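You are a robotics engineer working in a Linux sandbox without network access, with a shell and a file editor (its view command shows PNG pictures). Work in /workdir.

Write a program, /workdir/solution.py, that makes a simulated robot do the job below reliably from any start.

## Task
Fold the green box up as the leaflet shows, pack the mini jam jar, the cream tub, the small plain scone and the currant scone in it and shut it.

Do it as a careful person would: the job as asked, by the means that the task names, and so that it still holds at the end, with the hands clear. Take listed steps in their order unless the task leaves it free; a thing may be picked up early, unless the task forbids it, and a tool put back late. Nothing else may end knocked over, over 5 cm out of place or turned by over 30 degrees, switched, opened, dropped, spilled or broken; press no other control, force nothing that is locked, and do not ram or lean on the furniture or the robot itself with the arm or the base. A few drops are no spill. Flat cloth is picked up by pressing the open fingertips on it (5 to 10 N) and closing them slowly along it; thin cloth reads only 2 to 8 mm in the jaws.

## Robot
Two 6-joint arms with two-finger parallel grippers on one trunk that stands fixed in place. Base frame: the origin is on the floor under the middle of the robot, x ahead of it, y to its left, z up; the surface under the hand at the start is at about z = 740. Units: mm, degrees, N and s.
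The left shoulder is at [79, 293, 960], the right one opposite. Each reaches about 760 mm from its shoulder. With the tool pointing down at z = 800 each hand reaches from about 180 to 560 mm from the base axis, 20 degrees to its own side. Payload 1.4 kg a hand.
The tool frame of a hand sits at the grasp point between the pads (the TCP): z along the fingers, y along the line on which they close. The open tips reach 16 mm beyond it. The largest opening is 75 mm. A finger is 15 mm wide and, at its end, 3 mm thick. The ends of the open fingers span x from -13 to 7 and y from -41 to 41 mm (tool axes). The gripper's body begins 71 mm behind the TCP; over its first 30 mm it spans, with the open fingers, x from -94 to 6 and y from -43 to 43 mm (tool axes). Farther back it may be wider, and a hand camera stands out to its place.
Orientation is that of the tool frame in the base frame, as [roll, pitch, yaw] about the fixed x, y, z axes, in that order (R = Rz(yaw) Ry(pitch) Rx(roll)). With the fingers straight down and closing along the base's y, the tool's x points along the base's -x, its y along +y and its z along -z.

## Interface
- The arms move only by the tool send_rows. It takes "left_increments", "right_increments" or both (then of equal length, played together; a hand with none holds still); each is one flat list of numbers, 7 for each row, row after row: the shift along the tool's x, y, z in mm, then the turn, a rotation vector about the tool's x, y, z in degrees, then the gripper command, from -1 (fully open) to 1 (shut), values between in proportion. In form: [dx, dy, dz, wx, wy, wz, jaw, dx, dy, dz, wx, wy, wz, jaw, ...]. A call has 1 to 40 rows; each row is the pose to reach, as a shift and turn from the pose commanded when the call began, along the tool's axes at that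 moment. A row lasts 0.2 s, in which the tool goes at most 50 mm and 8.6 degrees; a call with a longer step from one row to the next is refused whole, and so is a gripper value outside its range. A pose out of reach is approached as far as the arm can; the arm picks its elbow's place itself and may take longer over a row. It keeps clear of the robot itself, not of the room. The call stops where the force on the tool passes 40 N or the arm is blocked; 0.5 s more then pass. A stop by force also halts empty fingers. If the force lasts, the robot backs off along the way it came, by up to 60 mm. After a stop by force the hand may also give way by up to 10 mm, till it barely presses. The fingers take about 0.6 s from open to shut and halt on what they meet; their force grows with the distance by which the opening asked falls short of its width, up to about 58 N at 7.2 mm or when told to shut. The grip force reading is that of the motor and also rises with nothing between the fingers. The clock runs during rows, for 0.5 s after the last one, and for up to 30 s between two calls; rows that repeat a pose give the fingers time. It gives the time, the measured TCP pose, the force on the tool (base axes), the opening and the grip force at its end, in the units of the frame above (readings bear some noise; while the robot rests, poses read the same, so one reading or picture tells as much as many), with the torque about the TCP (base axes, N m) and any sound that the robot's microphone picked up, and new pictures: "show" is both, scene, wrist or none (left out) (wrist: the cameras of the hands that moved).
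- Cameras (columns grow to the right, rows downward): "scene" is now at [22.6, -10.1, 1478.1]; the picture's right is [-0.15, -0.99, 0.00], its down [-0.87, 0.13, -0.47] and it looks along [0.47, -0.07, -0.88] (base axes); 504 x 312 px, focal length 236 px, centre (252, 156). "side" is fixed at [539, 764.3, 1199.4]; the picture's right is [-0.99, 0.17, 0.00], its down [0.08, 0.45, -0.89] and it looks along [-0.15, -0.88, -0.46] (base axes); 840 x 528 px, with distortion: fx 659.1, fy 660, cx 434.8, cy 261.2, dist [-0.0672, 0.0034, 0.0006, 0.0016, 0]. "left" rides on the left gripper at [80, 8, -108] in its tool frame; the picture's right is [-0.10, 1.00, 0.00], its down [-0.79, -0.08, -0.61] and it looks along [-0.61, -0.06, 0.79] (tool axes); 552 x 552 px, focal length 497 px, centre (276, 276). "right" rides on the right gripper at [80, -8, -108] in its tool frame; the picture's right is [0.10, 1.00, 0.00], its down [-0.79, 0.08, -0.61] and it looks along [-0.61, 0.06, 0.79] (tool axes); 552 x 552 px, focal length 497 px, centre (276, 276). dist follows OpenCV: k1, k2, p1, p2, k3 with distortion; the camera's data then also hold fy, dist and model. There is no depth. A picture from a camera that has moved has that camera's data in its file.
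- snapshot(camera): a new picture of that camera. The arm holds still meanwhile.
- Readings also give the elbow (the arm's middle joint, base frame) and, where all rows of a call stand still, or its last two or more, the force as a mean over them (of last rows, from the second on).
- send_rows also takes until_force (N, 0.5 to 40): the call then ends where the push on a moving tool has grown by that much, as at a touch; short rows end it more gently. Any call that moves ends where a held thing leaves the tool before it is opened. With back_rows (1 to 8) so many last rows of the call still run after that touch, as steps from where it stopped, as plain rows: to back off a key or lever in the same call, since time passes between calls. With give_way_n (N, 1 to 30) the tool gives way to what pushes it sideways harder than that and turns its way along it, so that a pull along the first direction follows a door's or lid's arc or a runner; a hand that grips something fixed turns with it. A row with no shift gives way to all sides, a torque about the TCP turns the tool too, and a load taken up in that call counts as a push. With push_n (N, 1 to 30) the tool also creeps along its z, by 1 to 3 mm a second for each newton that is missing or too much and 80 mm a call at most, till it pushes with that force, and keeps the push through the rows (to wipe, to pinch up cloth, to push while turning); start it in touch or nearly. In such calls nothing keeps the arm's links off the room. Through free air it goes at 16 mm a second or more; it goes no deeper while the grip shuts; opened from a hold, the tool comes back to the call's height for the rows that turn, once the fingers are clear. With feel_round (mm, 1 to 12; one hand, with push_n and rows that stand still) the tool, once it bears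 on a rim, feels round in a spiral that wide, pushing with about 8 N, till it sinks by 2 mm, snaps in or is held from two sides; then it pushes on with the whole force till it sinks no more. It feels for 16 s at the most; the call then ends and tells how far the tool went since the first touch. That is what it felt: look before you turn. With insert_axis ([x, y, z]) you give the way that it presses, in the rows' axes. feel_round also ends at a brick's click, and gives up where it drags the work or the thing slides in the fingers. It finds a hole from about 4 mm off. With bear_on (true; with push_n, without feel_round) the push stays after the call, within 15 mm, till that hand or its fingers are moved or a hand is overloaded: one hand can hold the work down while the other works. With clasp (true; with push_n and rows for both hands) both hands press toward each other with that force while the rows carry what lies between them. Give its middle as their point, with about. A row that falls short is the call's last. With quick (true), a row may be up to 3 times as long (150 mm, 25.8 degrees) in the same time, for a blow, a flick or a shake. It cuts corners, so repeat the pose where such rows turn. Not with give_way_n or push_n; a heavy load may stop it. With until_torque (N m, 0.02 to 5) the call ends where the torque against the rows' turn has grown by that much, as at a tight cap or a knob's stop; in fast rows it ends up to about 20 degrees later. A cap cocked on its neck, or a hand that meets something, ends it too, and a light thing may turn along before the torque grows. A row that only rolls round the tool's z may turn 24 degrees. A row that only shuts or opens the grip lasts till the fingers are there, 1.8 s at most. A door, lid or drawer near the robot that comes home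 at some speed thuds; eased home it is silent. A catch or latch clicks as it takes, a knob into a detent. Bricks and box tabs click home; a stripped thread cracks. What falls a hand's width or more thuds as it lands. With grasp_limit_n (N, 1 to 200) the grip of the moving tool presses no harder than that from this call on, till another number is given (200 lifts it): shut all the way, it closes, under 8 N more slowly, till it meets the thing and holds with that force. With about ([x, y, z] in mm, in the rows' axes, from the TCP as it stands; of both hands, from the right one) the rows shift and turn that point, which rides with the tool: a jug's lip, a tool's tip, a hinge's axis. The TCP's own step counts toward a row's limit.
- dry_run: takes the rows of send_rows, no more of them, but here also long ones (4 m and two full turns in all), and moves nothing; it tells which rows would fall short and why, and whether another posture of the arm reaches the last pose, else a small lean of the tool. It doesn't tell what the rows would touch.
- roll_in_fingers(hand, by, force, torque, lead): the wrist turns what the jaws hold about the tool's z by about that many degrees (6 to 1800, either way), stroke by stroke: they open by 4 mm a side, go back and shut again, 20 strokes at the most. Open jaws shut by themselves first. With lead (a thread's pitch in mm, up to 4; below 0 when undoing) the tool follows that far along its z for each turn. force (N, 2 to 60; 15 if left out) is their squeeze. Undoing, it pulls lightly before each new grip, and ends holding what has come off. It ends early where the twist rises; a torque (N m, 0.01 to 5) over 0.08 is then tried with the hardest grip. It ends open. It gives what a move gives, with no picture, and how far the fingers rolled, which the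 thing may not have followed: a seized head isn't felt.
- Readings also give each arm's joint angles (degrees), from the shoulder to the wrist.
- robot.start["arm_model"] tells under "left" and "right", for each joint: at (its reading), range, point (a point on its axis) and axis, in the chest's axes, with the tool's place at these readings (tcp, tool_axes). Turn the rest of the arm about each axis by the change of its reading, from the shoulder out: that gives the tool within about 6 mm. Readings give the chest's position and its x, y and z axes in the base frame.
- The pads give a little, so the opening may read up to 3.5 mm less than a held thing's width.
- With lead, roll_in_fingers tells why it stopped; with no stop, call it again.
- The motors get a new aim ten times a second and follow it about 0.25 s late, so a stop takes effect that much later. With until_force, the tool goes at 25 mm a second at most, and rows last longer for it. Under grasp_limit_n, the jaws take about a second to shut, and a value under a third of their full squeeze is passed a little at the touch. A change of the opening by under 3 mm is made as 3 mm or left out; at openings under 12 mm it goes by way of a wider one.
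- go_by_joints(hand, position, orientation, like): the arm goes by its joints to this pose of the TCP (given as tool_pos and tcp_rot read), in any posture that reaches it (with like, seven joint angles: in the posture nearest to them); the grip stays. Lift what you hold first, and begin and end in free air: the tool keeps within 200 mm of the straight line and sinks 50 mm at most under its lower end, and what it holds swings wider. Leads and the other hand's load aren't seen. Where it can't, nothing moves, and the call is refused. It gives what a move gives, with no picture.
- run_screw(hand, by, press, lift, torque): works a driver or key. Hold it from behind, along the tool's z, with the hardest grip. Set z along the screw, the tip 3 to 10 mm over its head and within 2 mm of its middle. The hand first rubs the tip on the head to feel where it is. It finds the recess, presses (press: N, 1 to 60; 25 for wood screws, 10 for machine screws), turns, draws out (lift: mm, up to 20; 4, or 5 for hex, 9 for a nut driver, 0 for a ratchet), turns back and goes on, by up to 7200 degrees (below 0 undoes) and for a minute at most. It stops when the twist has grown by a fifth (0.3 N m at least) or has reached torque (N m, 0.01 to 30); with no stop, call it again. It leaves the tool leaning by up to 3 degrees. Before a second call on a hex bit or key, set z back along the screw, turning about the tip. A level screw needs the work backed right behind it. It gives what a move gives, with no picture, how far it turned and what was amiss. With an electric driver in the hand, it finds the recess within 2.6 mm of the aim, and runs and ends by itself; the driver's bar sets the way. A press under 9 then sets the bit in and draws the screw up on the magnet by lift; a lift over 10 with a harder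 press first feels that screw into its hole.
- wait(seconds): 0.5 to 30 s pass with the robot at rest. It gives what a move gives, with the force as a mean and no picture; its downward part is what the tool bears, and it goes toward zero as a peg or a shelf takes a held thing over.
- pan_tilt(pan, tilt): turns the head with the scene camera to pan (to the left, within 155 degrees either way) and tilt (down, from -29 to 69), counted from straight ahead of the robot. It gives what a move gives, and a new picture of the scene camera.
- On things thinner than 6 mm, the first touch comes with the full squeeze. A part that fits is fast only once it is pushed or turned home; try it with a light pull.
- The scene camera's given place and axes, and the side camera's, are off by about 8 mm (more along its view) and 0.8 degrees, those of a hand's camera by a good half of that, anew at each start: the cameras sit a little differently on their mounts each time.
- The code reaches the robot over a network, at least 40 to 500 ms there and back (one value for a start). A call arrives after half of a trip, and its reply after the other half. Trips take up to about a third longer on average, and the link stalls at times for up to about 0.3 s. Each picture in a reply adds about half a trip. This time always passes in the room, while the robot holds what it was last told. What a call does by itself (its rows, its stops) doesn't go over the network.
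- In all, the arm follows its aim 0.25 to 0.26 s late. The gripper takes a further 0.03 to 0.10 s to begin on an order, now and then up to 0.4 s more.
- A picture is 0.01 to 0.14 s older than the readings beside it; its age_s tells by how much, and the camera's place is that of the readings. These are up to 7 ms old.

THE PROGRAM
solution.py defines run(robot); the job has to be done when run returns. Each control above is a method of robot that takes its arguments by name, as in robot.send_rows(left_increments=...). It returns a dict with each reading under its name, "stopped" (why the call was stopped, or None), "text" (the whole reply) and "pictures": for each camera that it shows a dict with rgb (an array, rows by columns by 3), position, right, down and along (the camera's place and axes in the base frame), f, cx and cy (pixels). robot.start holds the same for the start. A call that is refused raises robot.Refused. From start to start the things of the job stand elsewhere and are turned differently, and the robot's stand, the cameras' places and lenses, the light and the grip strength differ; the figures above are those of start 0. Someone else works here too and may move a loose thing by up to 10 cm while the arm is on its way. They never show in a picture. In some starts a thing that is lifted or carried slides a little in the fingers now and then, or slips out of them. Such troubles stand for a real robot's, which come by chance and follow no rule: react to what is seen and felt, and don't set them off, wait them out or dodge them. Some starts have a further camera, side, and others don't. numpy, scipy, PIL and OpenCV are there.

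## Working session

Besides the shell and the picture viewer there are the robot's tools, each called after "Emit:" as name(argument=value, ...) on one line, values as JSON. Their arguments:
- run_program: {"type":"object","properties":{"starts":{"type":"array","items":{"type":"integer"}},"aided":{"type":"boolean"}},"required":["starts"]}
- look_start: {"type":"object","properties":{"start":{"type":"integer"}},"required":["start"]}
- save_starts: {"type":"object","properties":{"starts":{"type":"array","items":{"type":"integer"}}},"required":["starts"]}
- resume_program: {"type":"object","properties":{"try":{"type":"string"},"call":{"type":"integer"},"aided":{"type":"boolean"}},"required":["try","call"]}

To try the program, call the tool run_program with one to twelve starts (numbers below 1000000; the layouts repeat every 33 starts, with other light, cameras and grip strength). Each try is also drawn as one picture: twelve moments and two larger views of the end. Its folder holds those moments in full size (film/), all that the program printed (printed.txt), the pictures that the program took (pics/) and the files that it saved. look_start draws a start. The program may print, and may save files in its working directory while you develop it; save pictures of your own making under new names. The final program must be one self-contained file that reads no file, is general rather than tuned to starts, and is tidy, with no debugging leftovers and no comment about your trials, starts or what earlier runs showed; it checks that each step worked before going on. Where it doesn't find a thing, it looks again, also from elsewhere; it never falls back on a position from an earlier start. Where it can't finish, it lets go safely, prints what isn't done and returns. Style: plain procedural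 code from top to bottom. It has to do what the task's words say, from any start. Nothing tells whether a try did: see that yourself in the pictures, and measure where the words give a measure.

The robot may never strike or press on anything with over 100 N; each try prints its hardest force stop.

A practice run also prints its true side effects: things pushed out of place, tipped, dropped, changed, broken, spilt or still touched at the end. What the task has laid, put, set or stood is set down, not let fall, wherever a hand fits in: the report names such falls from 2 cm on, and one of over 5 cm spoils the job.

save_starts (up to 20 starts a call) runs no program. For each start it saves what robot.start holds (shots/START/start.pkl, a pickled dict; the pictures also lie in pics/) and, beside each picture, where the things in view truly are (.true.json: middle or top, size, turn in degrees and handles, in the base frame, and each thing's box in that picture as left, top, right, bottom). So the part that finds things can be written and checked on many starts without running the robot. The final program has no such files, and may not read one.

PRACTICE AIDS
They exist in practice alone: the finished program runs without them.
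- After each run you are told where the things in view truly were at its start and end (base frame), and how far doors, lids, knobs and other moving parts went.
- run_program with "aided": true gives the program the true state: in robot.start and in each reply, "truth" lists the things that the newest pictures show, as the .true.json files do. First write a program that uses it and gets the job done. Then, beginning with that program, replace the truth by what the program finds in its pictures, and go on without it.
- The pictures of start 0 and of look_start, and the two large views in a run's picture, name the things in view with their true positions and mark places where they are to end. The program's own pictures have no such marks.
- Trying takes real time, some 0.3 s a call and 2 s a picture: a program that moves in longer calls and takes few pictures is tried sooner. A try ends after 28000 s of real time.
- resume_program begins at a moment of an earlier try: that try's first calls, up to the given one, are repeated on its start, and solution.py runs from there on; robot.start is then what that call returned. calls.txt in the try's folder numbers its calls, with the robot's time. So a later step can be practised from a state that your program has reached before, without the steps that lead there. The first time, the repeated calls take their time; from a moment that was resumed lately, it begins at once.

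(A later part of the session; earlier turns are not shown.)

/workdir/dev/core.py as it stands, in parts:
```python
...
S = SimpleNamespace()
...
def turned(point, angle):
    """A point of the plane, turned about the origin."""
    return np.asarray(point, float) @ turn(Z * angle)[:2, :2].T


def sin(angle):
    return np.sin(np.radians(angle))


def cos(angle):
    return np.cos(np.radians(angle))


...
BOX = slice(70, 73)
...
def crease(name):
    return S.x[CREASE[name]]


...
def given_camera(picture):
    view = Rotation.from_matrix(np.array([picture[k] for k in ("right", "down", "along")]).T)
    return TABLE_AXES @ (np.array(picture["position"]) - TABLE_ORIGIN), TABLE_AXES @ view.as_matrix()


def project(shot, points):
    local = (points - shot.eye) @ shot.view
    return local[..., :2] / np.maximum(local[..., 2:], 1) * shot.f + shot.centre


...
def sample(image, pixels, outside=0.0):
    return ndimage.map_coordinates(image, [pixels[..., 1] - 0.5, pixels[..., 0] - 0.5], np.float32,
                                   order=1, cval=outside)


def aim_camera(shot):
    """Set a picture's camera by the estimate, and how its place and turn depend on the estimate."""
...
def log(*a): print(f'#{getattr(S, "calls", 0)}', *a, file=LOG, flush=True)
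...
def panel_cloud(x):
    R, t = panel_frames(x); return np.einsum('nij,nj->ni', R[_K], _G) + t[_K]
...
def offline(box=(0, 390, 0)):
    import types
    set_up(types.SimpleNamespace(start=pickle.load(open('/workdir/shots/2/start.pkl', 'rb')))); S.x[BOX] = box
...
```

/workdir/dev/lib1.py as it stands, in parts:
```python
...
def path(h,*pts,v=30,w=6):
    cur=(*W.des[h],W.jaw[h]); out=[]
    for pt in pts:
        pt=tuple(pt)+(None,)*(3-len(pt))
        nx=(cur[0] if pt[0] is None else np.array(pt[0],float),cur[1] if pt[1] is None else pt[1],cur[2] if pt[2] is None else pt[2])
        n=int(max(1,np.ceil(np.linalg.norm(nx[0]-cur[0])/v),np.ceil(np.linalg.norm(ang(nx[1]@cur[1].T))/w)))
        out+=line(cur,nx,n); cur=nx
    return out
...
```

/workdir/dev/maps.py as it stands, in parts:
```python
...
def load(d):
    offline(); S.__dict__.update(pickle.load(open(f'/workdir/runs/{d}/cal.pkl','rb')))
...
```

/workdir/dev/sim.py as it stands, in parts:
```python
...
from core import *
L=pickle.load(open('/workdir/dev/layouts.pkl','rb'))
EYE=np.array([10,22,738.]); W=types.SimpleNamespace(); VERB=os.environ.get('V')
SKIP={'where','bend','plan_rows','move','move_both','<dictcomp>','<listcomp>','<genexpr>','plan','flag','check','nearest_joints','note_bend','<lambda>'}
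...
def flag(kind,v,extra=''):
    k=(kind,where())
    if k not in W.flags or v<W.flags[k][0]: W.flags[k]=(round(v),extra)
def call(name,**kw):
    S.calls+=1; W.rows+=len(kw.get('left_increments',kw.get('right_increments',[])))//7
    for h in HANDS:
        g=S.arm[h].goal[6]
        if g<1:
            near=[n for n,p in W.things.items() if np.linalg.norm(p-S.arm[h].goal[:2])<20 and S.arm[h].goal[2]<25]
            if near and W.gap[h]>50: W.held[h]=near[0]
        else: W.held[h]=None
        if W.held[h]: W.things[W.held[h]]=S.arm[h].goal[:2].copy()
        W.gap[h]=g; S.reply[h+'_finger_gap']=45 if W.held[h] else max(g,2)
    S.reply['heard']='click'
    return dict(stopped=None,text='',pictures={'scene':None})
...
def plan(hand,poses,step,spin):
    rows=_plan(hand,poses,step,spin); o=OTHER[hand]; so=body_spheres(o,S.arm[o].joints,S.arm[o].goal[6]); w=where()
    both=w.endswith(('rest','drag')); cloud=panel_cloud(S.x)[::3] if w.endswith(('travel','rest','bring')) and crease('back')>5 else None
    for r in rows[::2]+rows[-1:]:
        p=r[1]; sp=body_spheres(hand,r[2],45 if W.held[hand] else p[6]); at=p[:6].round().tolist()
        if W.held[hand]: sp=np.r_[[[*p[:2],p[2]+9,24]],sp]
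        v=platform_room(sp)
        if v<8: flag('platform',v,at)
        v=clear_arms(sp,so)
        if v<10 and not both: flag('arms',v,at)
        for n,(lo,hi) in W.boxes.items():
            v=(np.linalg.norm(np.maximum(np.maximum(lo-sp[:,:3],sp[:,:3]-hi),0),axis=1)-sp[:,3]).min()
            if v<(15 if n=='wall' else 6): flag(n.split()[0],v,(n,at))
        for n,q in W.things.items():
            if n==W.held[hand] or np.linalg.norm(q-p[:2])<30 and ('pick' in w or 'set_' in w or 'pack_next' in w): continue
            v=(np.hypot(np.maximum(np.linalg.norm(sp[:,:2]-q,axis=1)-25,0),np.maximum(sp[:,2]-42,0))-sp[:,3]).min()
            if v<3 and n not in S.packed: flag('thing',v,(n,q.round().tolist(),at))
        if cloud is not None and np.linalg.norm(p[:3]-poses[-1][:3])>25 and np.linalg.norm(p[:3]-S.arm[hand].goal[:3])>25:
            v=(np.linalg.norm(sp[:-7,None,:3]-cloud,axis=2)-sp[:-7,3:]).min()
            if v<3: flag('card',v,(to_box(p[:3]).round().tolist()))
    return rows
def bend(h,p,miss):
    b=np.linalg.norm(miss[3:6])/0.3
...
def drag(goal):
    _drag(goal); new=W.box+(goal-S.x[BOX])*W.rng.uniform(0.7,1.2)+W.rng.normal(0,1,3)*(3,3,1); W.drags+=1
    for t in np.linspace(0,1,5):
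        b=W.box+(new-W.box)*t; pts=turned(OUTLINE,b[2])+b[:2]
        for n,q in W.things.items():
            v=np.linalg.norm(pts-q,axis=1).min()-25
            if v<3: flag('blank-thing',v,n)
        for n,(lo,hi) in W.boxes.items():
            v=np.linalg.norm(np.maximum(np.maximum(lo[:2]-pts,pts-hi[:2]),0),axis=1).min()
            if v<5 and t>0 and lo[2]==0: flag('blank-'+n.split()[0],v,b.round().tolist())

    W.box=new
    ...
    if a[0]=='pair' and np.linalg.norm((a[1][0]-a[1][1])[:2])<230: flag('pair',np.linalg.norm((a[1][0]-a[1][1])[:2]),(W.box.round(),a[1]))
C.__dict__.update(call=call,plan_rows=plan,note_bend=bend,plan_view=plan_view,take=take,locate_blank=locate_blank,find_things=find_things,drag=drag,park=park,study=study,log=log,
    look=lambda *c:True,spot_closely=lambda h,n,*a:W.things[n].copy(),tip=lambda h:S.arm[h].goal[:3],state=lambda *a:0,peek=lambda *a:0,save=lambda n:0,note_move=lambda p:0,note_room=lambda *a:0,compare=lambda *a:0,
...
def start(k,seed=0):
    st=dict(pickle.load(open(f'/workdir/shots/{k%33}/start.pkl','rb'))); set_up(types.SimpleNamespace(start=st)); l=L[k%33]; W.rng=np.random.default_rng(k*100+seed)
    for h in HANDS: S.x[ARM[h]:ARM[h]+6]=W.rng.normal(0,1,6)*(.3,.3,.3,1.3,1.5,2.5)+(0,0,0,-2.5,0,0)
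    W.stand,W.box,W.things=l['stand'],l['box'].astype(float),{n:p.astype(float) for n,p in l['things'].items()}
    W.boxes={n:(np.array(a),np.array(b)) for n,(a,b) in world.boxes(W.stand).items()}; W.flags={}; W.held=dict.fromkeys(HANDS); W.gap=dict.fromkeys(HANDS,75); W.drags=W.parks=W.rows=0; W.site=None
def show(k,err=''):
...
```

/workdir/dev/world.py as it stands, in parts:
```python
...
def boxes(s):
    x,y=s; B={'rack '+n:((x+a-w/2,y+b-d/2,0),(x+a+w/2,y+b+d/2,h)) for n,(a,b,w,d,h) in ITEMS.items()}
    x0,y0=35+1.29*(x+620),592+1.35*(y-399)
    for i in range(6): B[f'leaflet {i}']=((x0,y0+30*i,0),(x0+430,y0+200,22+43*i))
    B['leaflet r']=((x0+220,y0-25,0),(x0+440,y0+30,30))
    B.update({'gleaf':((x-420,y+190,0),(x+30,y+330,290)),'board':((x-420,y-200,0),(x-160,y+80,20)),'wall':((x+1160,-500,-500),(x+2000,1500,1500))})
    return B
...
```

View /workdir/view/a.png

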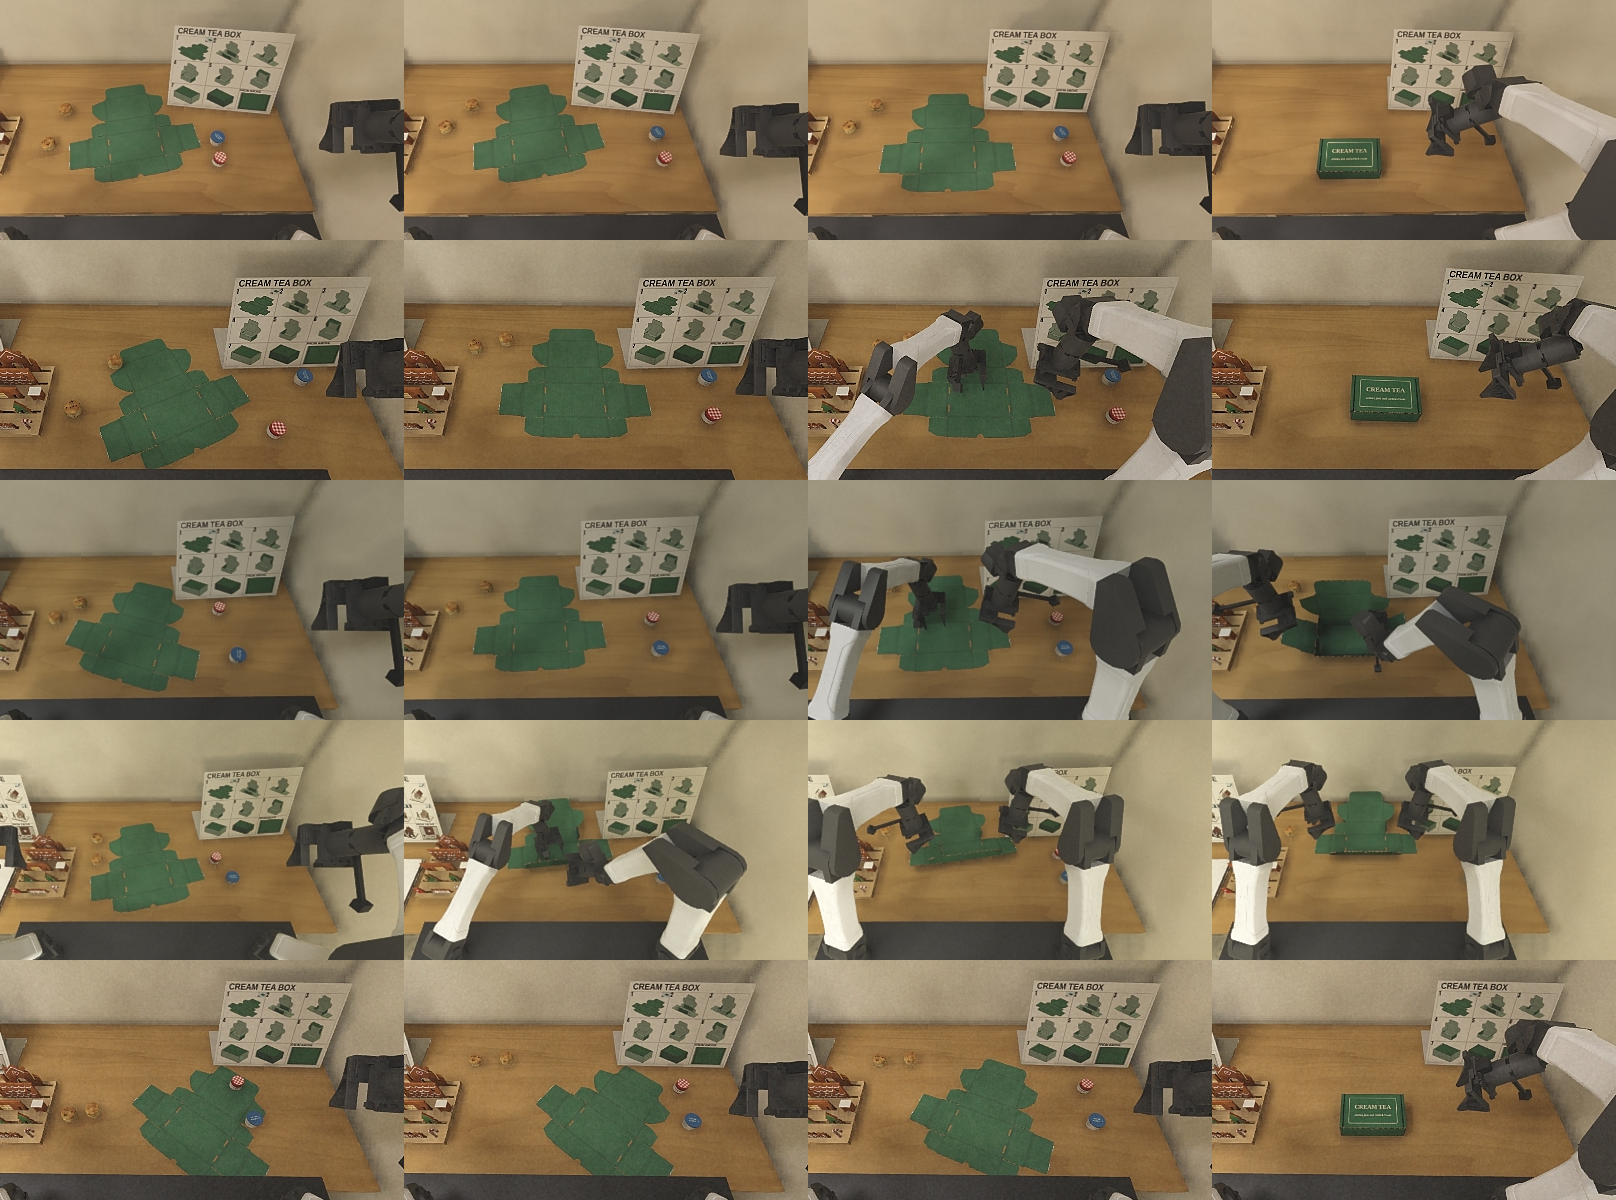

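```bash
cd /workdir && cat > dev/mk_leaf.py <<'E'
import sys,glob,json,pickle; sys.path.insert(0,'/workdir/dev')
from core import *
from scipy.optimize import minimize
offline(); C={}
for f in sorted(glob.glob('/workdir/runs/*/cal.pkl')):
    d=pickle.load(open(f,'rb'))
    if 'table_end' in d: C[int(f.split('start')[1].split('/')[0])%33]=f
U,V=np.meshgrid(np.arange(-10,431,4.),np.arange(-10,308,4.))
def shot_of(f):
    S.__dict__.update(pickle.load(open(f,'rb'))); d=f[:-7]; j=json.load(open(d+'pics/004_scene.json'))
    s=SimpleNamespace(camera='scene',f=j['f'],centre=np.array([j['cx'],j['cy']]),given=given_camera(j)); aim_camera(s)
    im=cv2.imread(d+'pics/004_scene.png').astype(np.float32)+10; s.im=np.log(im[...,0]); s.rgb=im; return s
def pts(q): return np.dstack([turned(np.dstack([U,V*sin(32.5)]),q[2])+q[:2],V*cos(32.5)])
def tex(s,q,b=0.7):
    t=cv2.GaussianBlur(sample(s.im,project(s,pts(np.array(q,float)))),(0,0),b); t=t-t.mean(); return t/np.linalg.norm(t)
s=shot_of(C[29]); T={b:tex(s,(-0.5,470.7,9.55),b) for b in (0.7,3)}; out={}
for k,f in sorted(C.items()):
    s=shot_of(f)
    q=max(((x,y,a) for x in range(-20,330,20) for y in range(460,680,20) for a in (-10,0,10)),key=lambda q:(tex(s,q,3)*T[3]).sum())
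    for b in (3,0.7): r=minimize(lambda q:-(tex(s,q,b)*T[b]).sum(),q,method='Nelder-Mead',options=dict(initial_simplex=np.r_[[q],q+np.diag([8,8,2])])); q=r.x
    out[k]=q; print(k,q,round(-r.fun,2))
pickle.dump(out,open('/workdir/dev/leaf.pkl','wb'))
ims=[]
for k in (21,24,16,9):
    s=shot_of(C[k]); G=np.stack(np.meshgrid(np.arange(-100,200,1.),np.arange(330,-50,-1.)),-1); px=project(s,np.dstack([turned(G,out[k][2])+out[k][:2],0*G[...,0]])).astype(np.float32)
    im=cv2.remap(s.rgb-10,px[...,0]-.5,px[...,1]-.5,2); im[::50,:,2]+=60; im[:,::50,2]+=60; ims.append(im)
cv2.imwrite('/workdir/view/a.png',np.hstack(ims))
E
rm -f view/a.png; python3 dev/mk_leaf.py
```

```text
0 [226.  574.1   3.9] 0.93
1 [ 25.  693.7  -6.1] 0.96
3 [ 45.5 669.6  -7.8] 0.92
4 [ 73.1 661.3  -7.2] 0.94
5 [248.3 721.7  -0.1] 0.93
6 [130.8 592.9  -3.6] 0.94
7 [189.8 636.1  -0.6] 0.9
8 [139.7 650.3  -0.1] 0.95
9 [230.9 625.4  -0.2] 0.92
10 [146.4 624.6  15. ] 0.95
11 [237.2 633.   -1. ] 0.9
12 [164.1 595.8  -1.7] 0.91
13 [109.7 647.2  -3.2] 0.9
14 [189.5 672.2  -3.1] 0.93
15 [137.6 732.7  -2.7] 0.93
16 [193.4 634.    0.1] 0.47
17 [103.2 584.2   2.1] 0.92
18 [ 14.7 682.    5. ] 0.95
19 [ 72.3 787.7  -7.9] 0.94
20 [122.9 597.2   1.1] 0.89
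21 [259.5 527.4   2.1] 0.92
22 [120.9 673.    1.9] 0.89
23 [ 38.2 598.4  10.2] 0.42
24 [211.1 664.1  -2.3] 0.94
25 [157.9 593.5   7.8] 0.94
26 [166.3 641.7  -4.2] 0.94
27 [108.7 728.5  -7. ] 0.94
28 [155.9 670.4  -9.3] 0.91
29 [ -0.5 470.7   9.5] 1.0
30 [113.7 708.2  -1.4] 0.88
31 [198.9 601.9  10.3] 0.95
32 [132.7 607.8   2.6] 0.95[ WARN:0@18.611] global loadsave.cpp:1063 imwrite_ Unsupported depth image for selected encoder is fallbacked to CV_8U.
```

View /workdir/view/a.png

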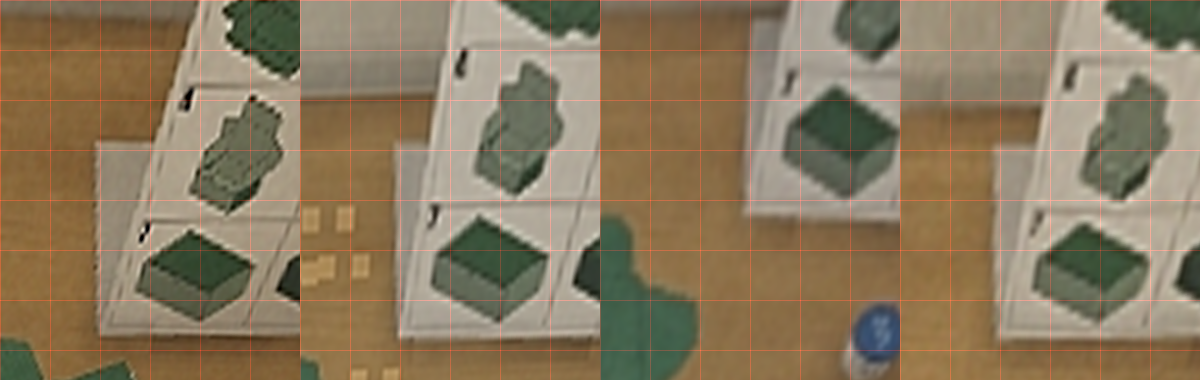

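```bash
cd /workdir && sed -i 's/range(460,680,20)/range(460,820,20)/' dev/mk_leaf.py && python3 dev/mk_leaf.py 2>/dev/null | grep -E '^(16|23) ' && python3 - <<'E'
import re
s=open('dev/sim.py').read()
s=s.replace("EYE=np.array","MAPS=pickle.load(open('/workdir/dev/maps.pkl','rb')); LEAF=pickle.load(open('/workdir/dev/leaf.pkl','rb'))\nEYE=np.array")
s=s.replace("def call(name,**kw):","""def leaf_gap(P):
    "distance of points from the easel"
    q=W.leaf; l=np.c_[turned(P[:,:2]-q[:2],-q[2]),P[:,2]]; f=np.c_[l[:,0],l[:,1]*sin(32.5)+l[:,2]*cos(32.5),l[:,1]*cos(32.5)-l[:,2]*sin(32.5)]
    d=lambda p,hi: np.linalg.norm(np.maximum(np.maximum(-p,p-hi),0),axis=1)-np.maximum(np.minimum(p,hi-p)[:,:2].min(1),0)*(np.maximum(-p,p-hi)[:,2]<1)
    return np.minimum(d(l,np.array([420,190,3])),d(f,np.array([420,297,3])))
_map=C.map_room
def map_room(shot):
    _map(shot); S.__dict__.update(MAPS.get(W.k,{}))
def call(name,**kw):""")
s=s.replace("        for n,q in W.things.items():\n            if n==W.held","        v=(leaf_gap(sp)-sp[:,3]).min()\n        if v<10: flag('leaflet',v,at)\n        for n,q in W.things.items():\n            if n==W.held")
s=s.replace("    return rows\ndef bend","""    if crease('back')>5 or crease('right back ear')>50:
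        c=panel_cloud(S.x); v=leaf_gap(c).min()
        if v<12: flag('box-leaflet',v,S.x[BOX].round().tolist())
    return rows
def bend""")
s=s.replace("        for n,(lo,hi) in W.boxes.items():\n            v=np.linalg.norm(np.maximum(np.maximum(lo[:2]","        v=leaf_gap(np.c_[pts,0*pts[:,0]+1.5]).min()\n        if v<8 and t>0: flag('blank-leaflet',v,b.round().tolist())\n        for n,(lo,hi) in W.boxes.items():\n            v=np.linalg.norm(np.maximum(np.maximum(lo[:2]")
s=s.replace("new=W.box+(goal-S.x[BOX])*W.rng.uniform(0.7,1.2)","new=W.box+(goal-S.x[BOX])*W.rng.uniform(0.7,1.2,2)[[0,0,1]]")
s=s.replace("C.__dict__.update(call=call,","C.__dict__.update(map_room=map_room,call=call,")
s=s.replace("in world.boxes(W.stand).items()};","in world.boxes(W.stand).items() if 'leaflet' not in n}; W.k=k%33; W.leaf=LEAF.get(k%33,np.array([200,640,0.]));")
open('dev/sim.py','w').write(s)
E
time python3 dev/sim.py all 4 21 17 0 12 29 2>&1 | cut -c1-170
```

```text
16 [240.9 760.   -2.8] 0.92
23 [ 43.4 729.3   1.7] 0.95
21 site [ 70. 400.   0.] drags 2 parks 3 rows 3039 calls 321 
    leaflet draw_up_ear/travel -1 [242, 483, 13, -2, 14, -0]
    leaflet start_back_wall/draw_up_ear -27 [240, 483, 1, -2, 14, -0]
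    leaflet fold_back_ear/travel 1 [256, 493, 33, -2, 50, -12]
    leaflet start_back_wall/fold_back_ear -67 [241, 494, 3, -2, 50, -12]
    arms fold_left/fold_front_ear 9 [17, 336, 43, -15, -12, -8]
    bend fold_wings/leave_tuck -4 ('right', [195, 466, 256, 88, 60, 2])
4 site [-35. 400.   0.] drags 2 parks 4 rows 3003 calls 325 
    blank-leaflet bring_blank/drag 3 [-47, 423, 5]
0 site [ 20. 400.   0.] drags 1 parks 4 rows 2955 calls 320 
    gleaf find_things/rest 3 ('gleaf', [-384, 560, 196, 6, 3, -31])
    leaflet start_back_wall/fold_back_ear 9 [177, 503, 3, 3, 50, -8]
    rack pack_next/pick 2 ('rack rack', [-328, 533, 12, 3, 1, -24])
    gleaf pick/travel -3 ('gleaf', [-376, 631, 100, 7, 3, -24])
    gleaf pack_next/pick -3 ('gleaf', [-376, 631, 46, 7, 3, -24])
17 site [-65. 400.   0.] drags 3 parks 4 rows 3074 calls 330 
    blank-leaflet bring_blank/drag -4 [-58, 410, -5]
    arms fold_right/fold_front_ear 9 [-11, 336, 43, 15, 12, -8]
12 site [  5. 405.   0.] drags 1 parks 4 rows 2946 calls 320 
    rack raise_side/travel -3 ('rack chimney', [-250, 388, 13, 13, -46, -32])
    rack fold_left/raise_side 5 ('rack fir', [-238, 388, 11, 13, -46, -32])
29 site [-130.  395.    0.] drags 6 parks 5 rows 3543 calls 364 
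    bend carry/bring -4 ('left', [-620, 631, 160, 49, 32, -28])
    rack carry/bring 5 ('rack gable', [-558, 512, 160, 58, 35, -22])
    gleaf carry/bring -27 ('gleaf', [-624, 635, 66, 49, 36, -31])
    bend set_down/bring -3 ('left', [-620, 631, 149, 49, 32, -28])
    gleaf set_down/bring -30 ('gleaf', [-620, 631, 81, 49, 32, -28])
    gleaf set_down/set_jaws -30 ('gleaf', [-620, 631, 11, 49, 32, -28])
    gleaf park/set_down -30 ('gleaf', [-620, 631, 26, 49, 32, -28])
    gleaf find_things/rest -27 ('gleaf', [-620, 631, 98, 49, 33, -30])
    blank-leaflet bring_blank/drag -44 [-125, 394, 0]
    leaflet draw_up_ear/travel -93 [38, 484, 24, 0, 14, -12]
    leaflet start_back_wall/draw_up_ear -116 [36, 484, 2, 0, 14, -12]
    leaflet fold_back_ear/travel -144 [51, 495, 52, 0, 50, -10]
    leaflet start_back_wall/fold_back_ear -122 [36, 495, 3, 0, 50, -10]
    box-leaflet stand_by/travel -44 [-125, 394, 0]
    box-leaflet start_back_wall/let_go -44 [-125, 394, 0]
    box-leaflet swing_back_wall/travel -44 [-125, 394, 0]
    leaflet bend_back_wall/swing_back_wall -29 [-26, 496, 36, 0, 0, -16]
    box-leaflet bend_back_wall/swing_back_wall -44 [-125, 394, 0]
    leaflet swing_back_wall/set_jaws -11 [-26, 496, 34, 0, 0, -16]
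    box-leaflet swing_back_wall/set_jaws -44 [-125, 394, 0]
    box-leaflet start_back_wall/bend_back_wall -44 [-125, 394, 0]
    box-leaflet bend_back_wall/let_go -44 [-125, 394, 0]
    box-leaflet fold_front_wall/travel -44 [-125, 394, 0]
    box-leaflet fold_box/fold_front_wall -44 [-125, 394, 0]
    box-leaflet press_floor/travel -44 [-125, 394, 0]
    box-leaflet fold_front_wall/press_floor -44 [-125, 394, 0]
    box-leaflet hold_front/travel -44 [-125, 394, 0]
    box-leaflet fold_left/hold_front -45 [-125, 388, 0]
    box-leaflet hold_front/set_jaws -44 [-125, 394, 0]
    rack raise_side/travel 5 ('rack fir', [-379, 388, 13, 13, -46, -32])
    box-leaflet fold_left/bend_back_wall 11 [-125, 388, 0]
    box-leaflet fold_left/let_go -33 [-125, 388, 0]
    box-leaflet fold_right/hold_front -33 [-125, 388, 0]
    box-leaflet fold_front_ear/travel -33 [-125, 388, 0]
    box-leaflet fold_right/fold_front_ear -33 [-125, 388, 0]
    box-leaflet fold_right/raise_side -33 [-125, 388, 0]
    box-leaflet raise_side/travel -33 [-125, 388, 0]
    box-leaflet lock_sides/swing_back_wall -33 [-125, 388, 0]
    box-leaflet fold_box/lock_sides -33 [-125, 388, 0]
    gleaf pick/travel -27 ('gleaf', [-624, 635, 100, 49, 36, -31])
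    gleaf park/pick -27 ('gleaf', [-624, 635, 46, 49, 36, -31])
    rack park/pick 0 ('rack rack', [-624, 635, 12, 49, 36, -31])
    rack pick/set_jaws 0 ('rack rack', [-624, 635, 12, 49, 36, -31])
    gleaf pick/set_jaws -27 ('gleaf', [-624, 635, 12, 49, 36, -31])
    bend fold_wings/fold_wing -5 ('left', [-302, 457, 133, -85, -54, 7])
    bend fold_wings/hold_tuck -6 ('left', [-230, 466, 248, -88, -60, 2])
    bend close_lid/crush_tuck -8 ('right', [-131, 398, 229, 0, 22, 0])
real	1m20.587s
user	2m27.198s
sys	0m3.290s
```

```bash
cd /workdir && cat > /tmp/gl.py <<'E'
import sys,glob,json,pickle; sys.path.insert(0,'/workdir/dev')
from core import *
offline(); C={}; L=pickle.load(open('/workdir/dev/layouts.pkl','rb'))
for f in sorted(glob.glob('/workdir/runs/*/cal.pkl')):
    d=pickle.load(open(f,'rb'))
    if 'table_end' in d: C[int(f.split('start')[1].split('/')[0])%33]=f
ims=[]
for k in (29,0,21,16,9,12,4,24):
    f=C[k]; S.__dict__.update(pickle.load(open(f,'rb'))); d=f[:-7]; j=json.load(open(d+'pics/004_scene.json'))
    s=SimpleNamespace(camera='scene',f=j['f'],centre=np.array([j['cx'],j['cy']]),given=given_camera(j)); aim_camera(s)
    G=np.stack(np.meshgrid(np.arange(-200,200,1.),np.arange(450,-150,-1.)),-1); px=project(s,np.dstack([G+L[k]['stand'],0*G[...,0]])).astype(np.float32)
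    im=cv2.remap(cv2.imread(d+'pics/004_scene.png'),px[...,0]-.5,px[...,1]-.5,2); im[::50,:,2]=200; im[:,::50,2]=200; im[450,:]=255; im[:,200]=255; cv2.putText(im,f"{k} {L[k]['stand']}",(5,20),0,.6,(0,255,255),2); ims.append(im)
cv2.imwrite('/workdir/view/a.png',np.vstack([np.hstack(ims[:4]),np.hstack(ims[4:])]))
E
rm -f view/a.png; python3 /tmp/gl.py
```

```text
(no output)
```

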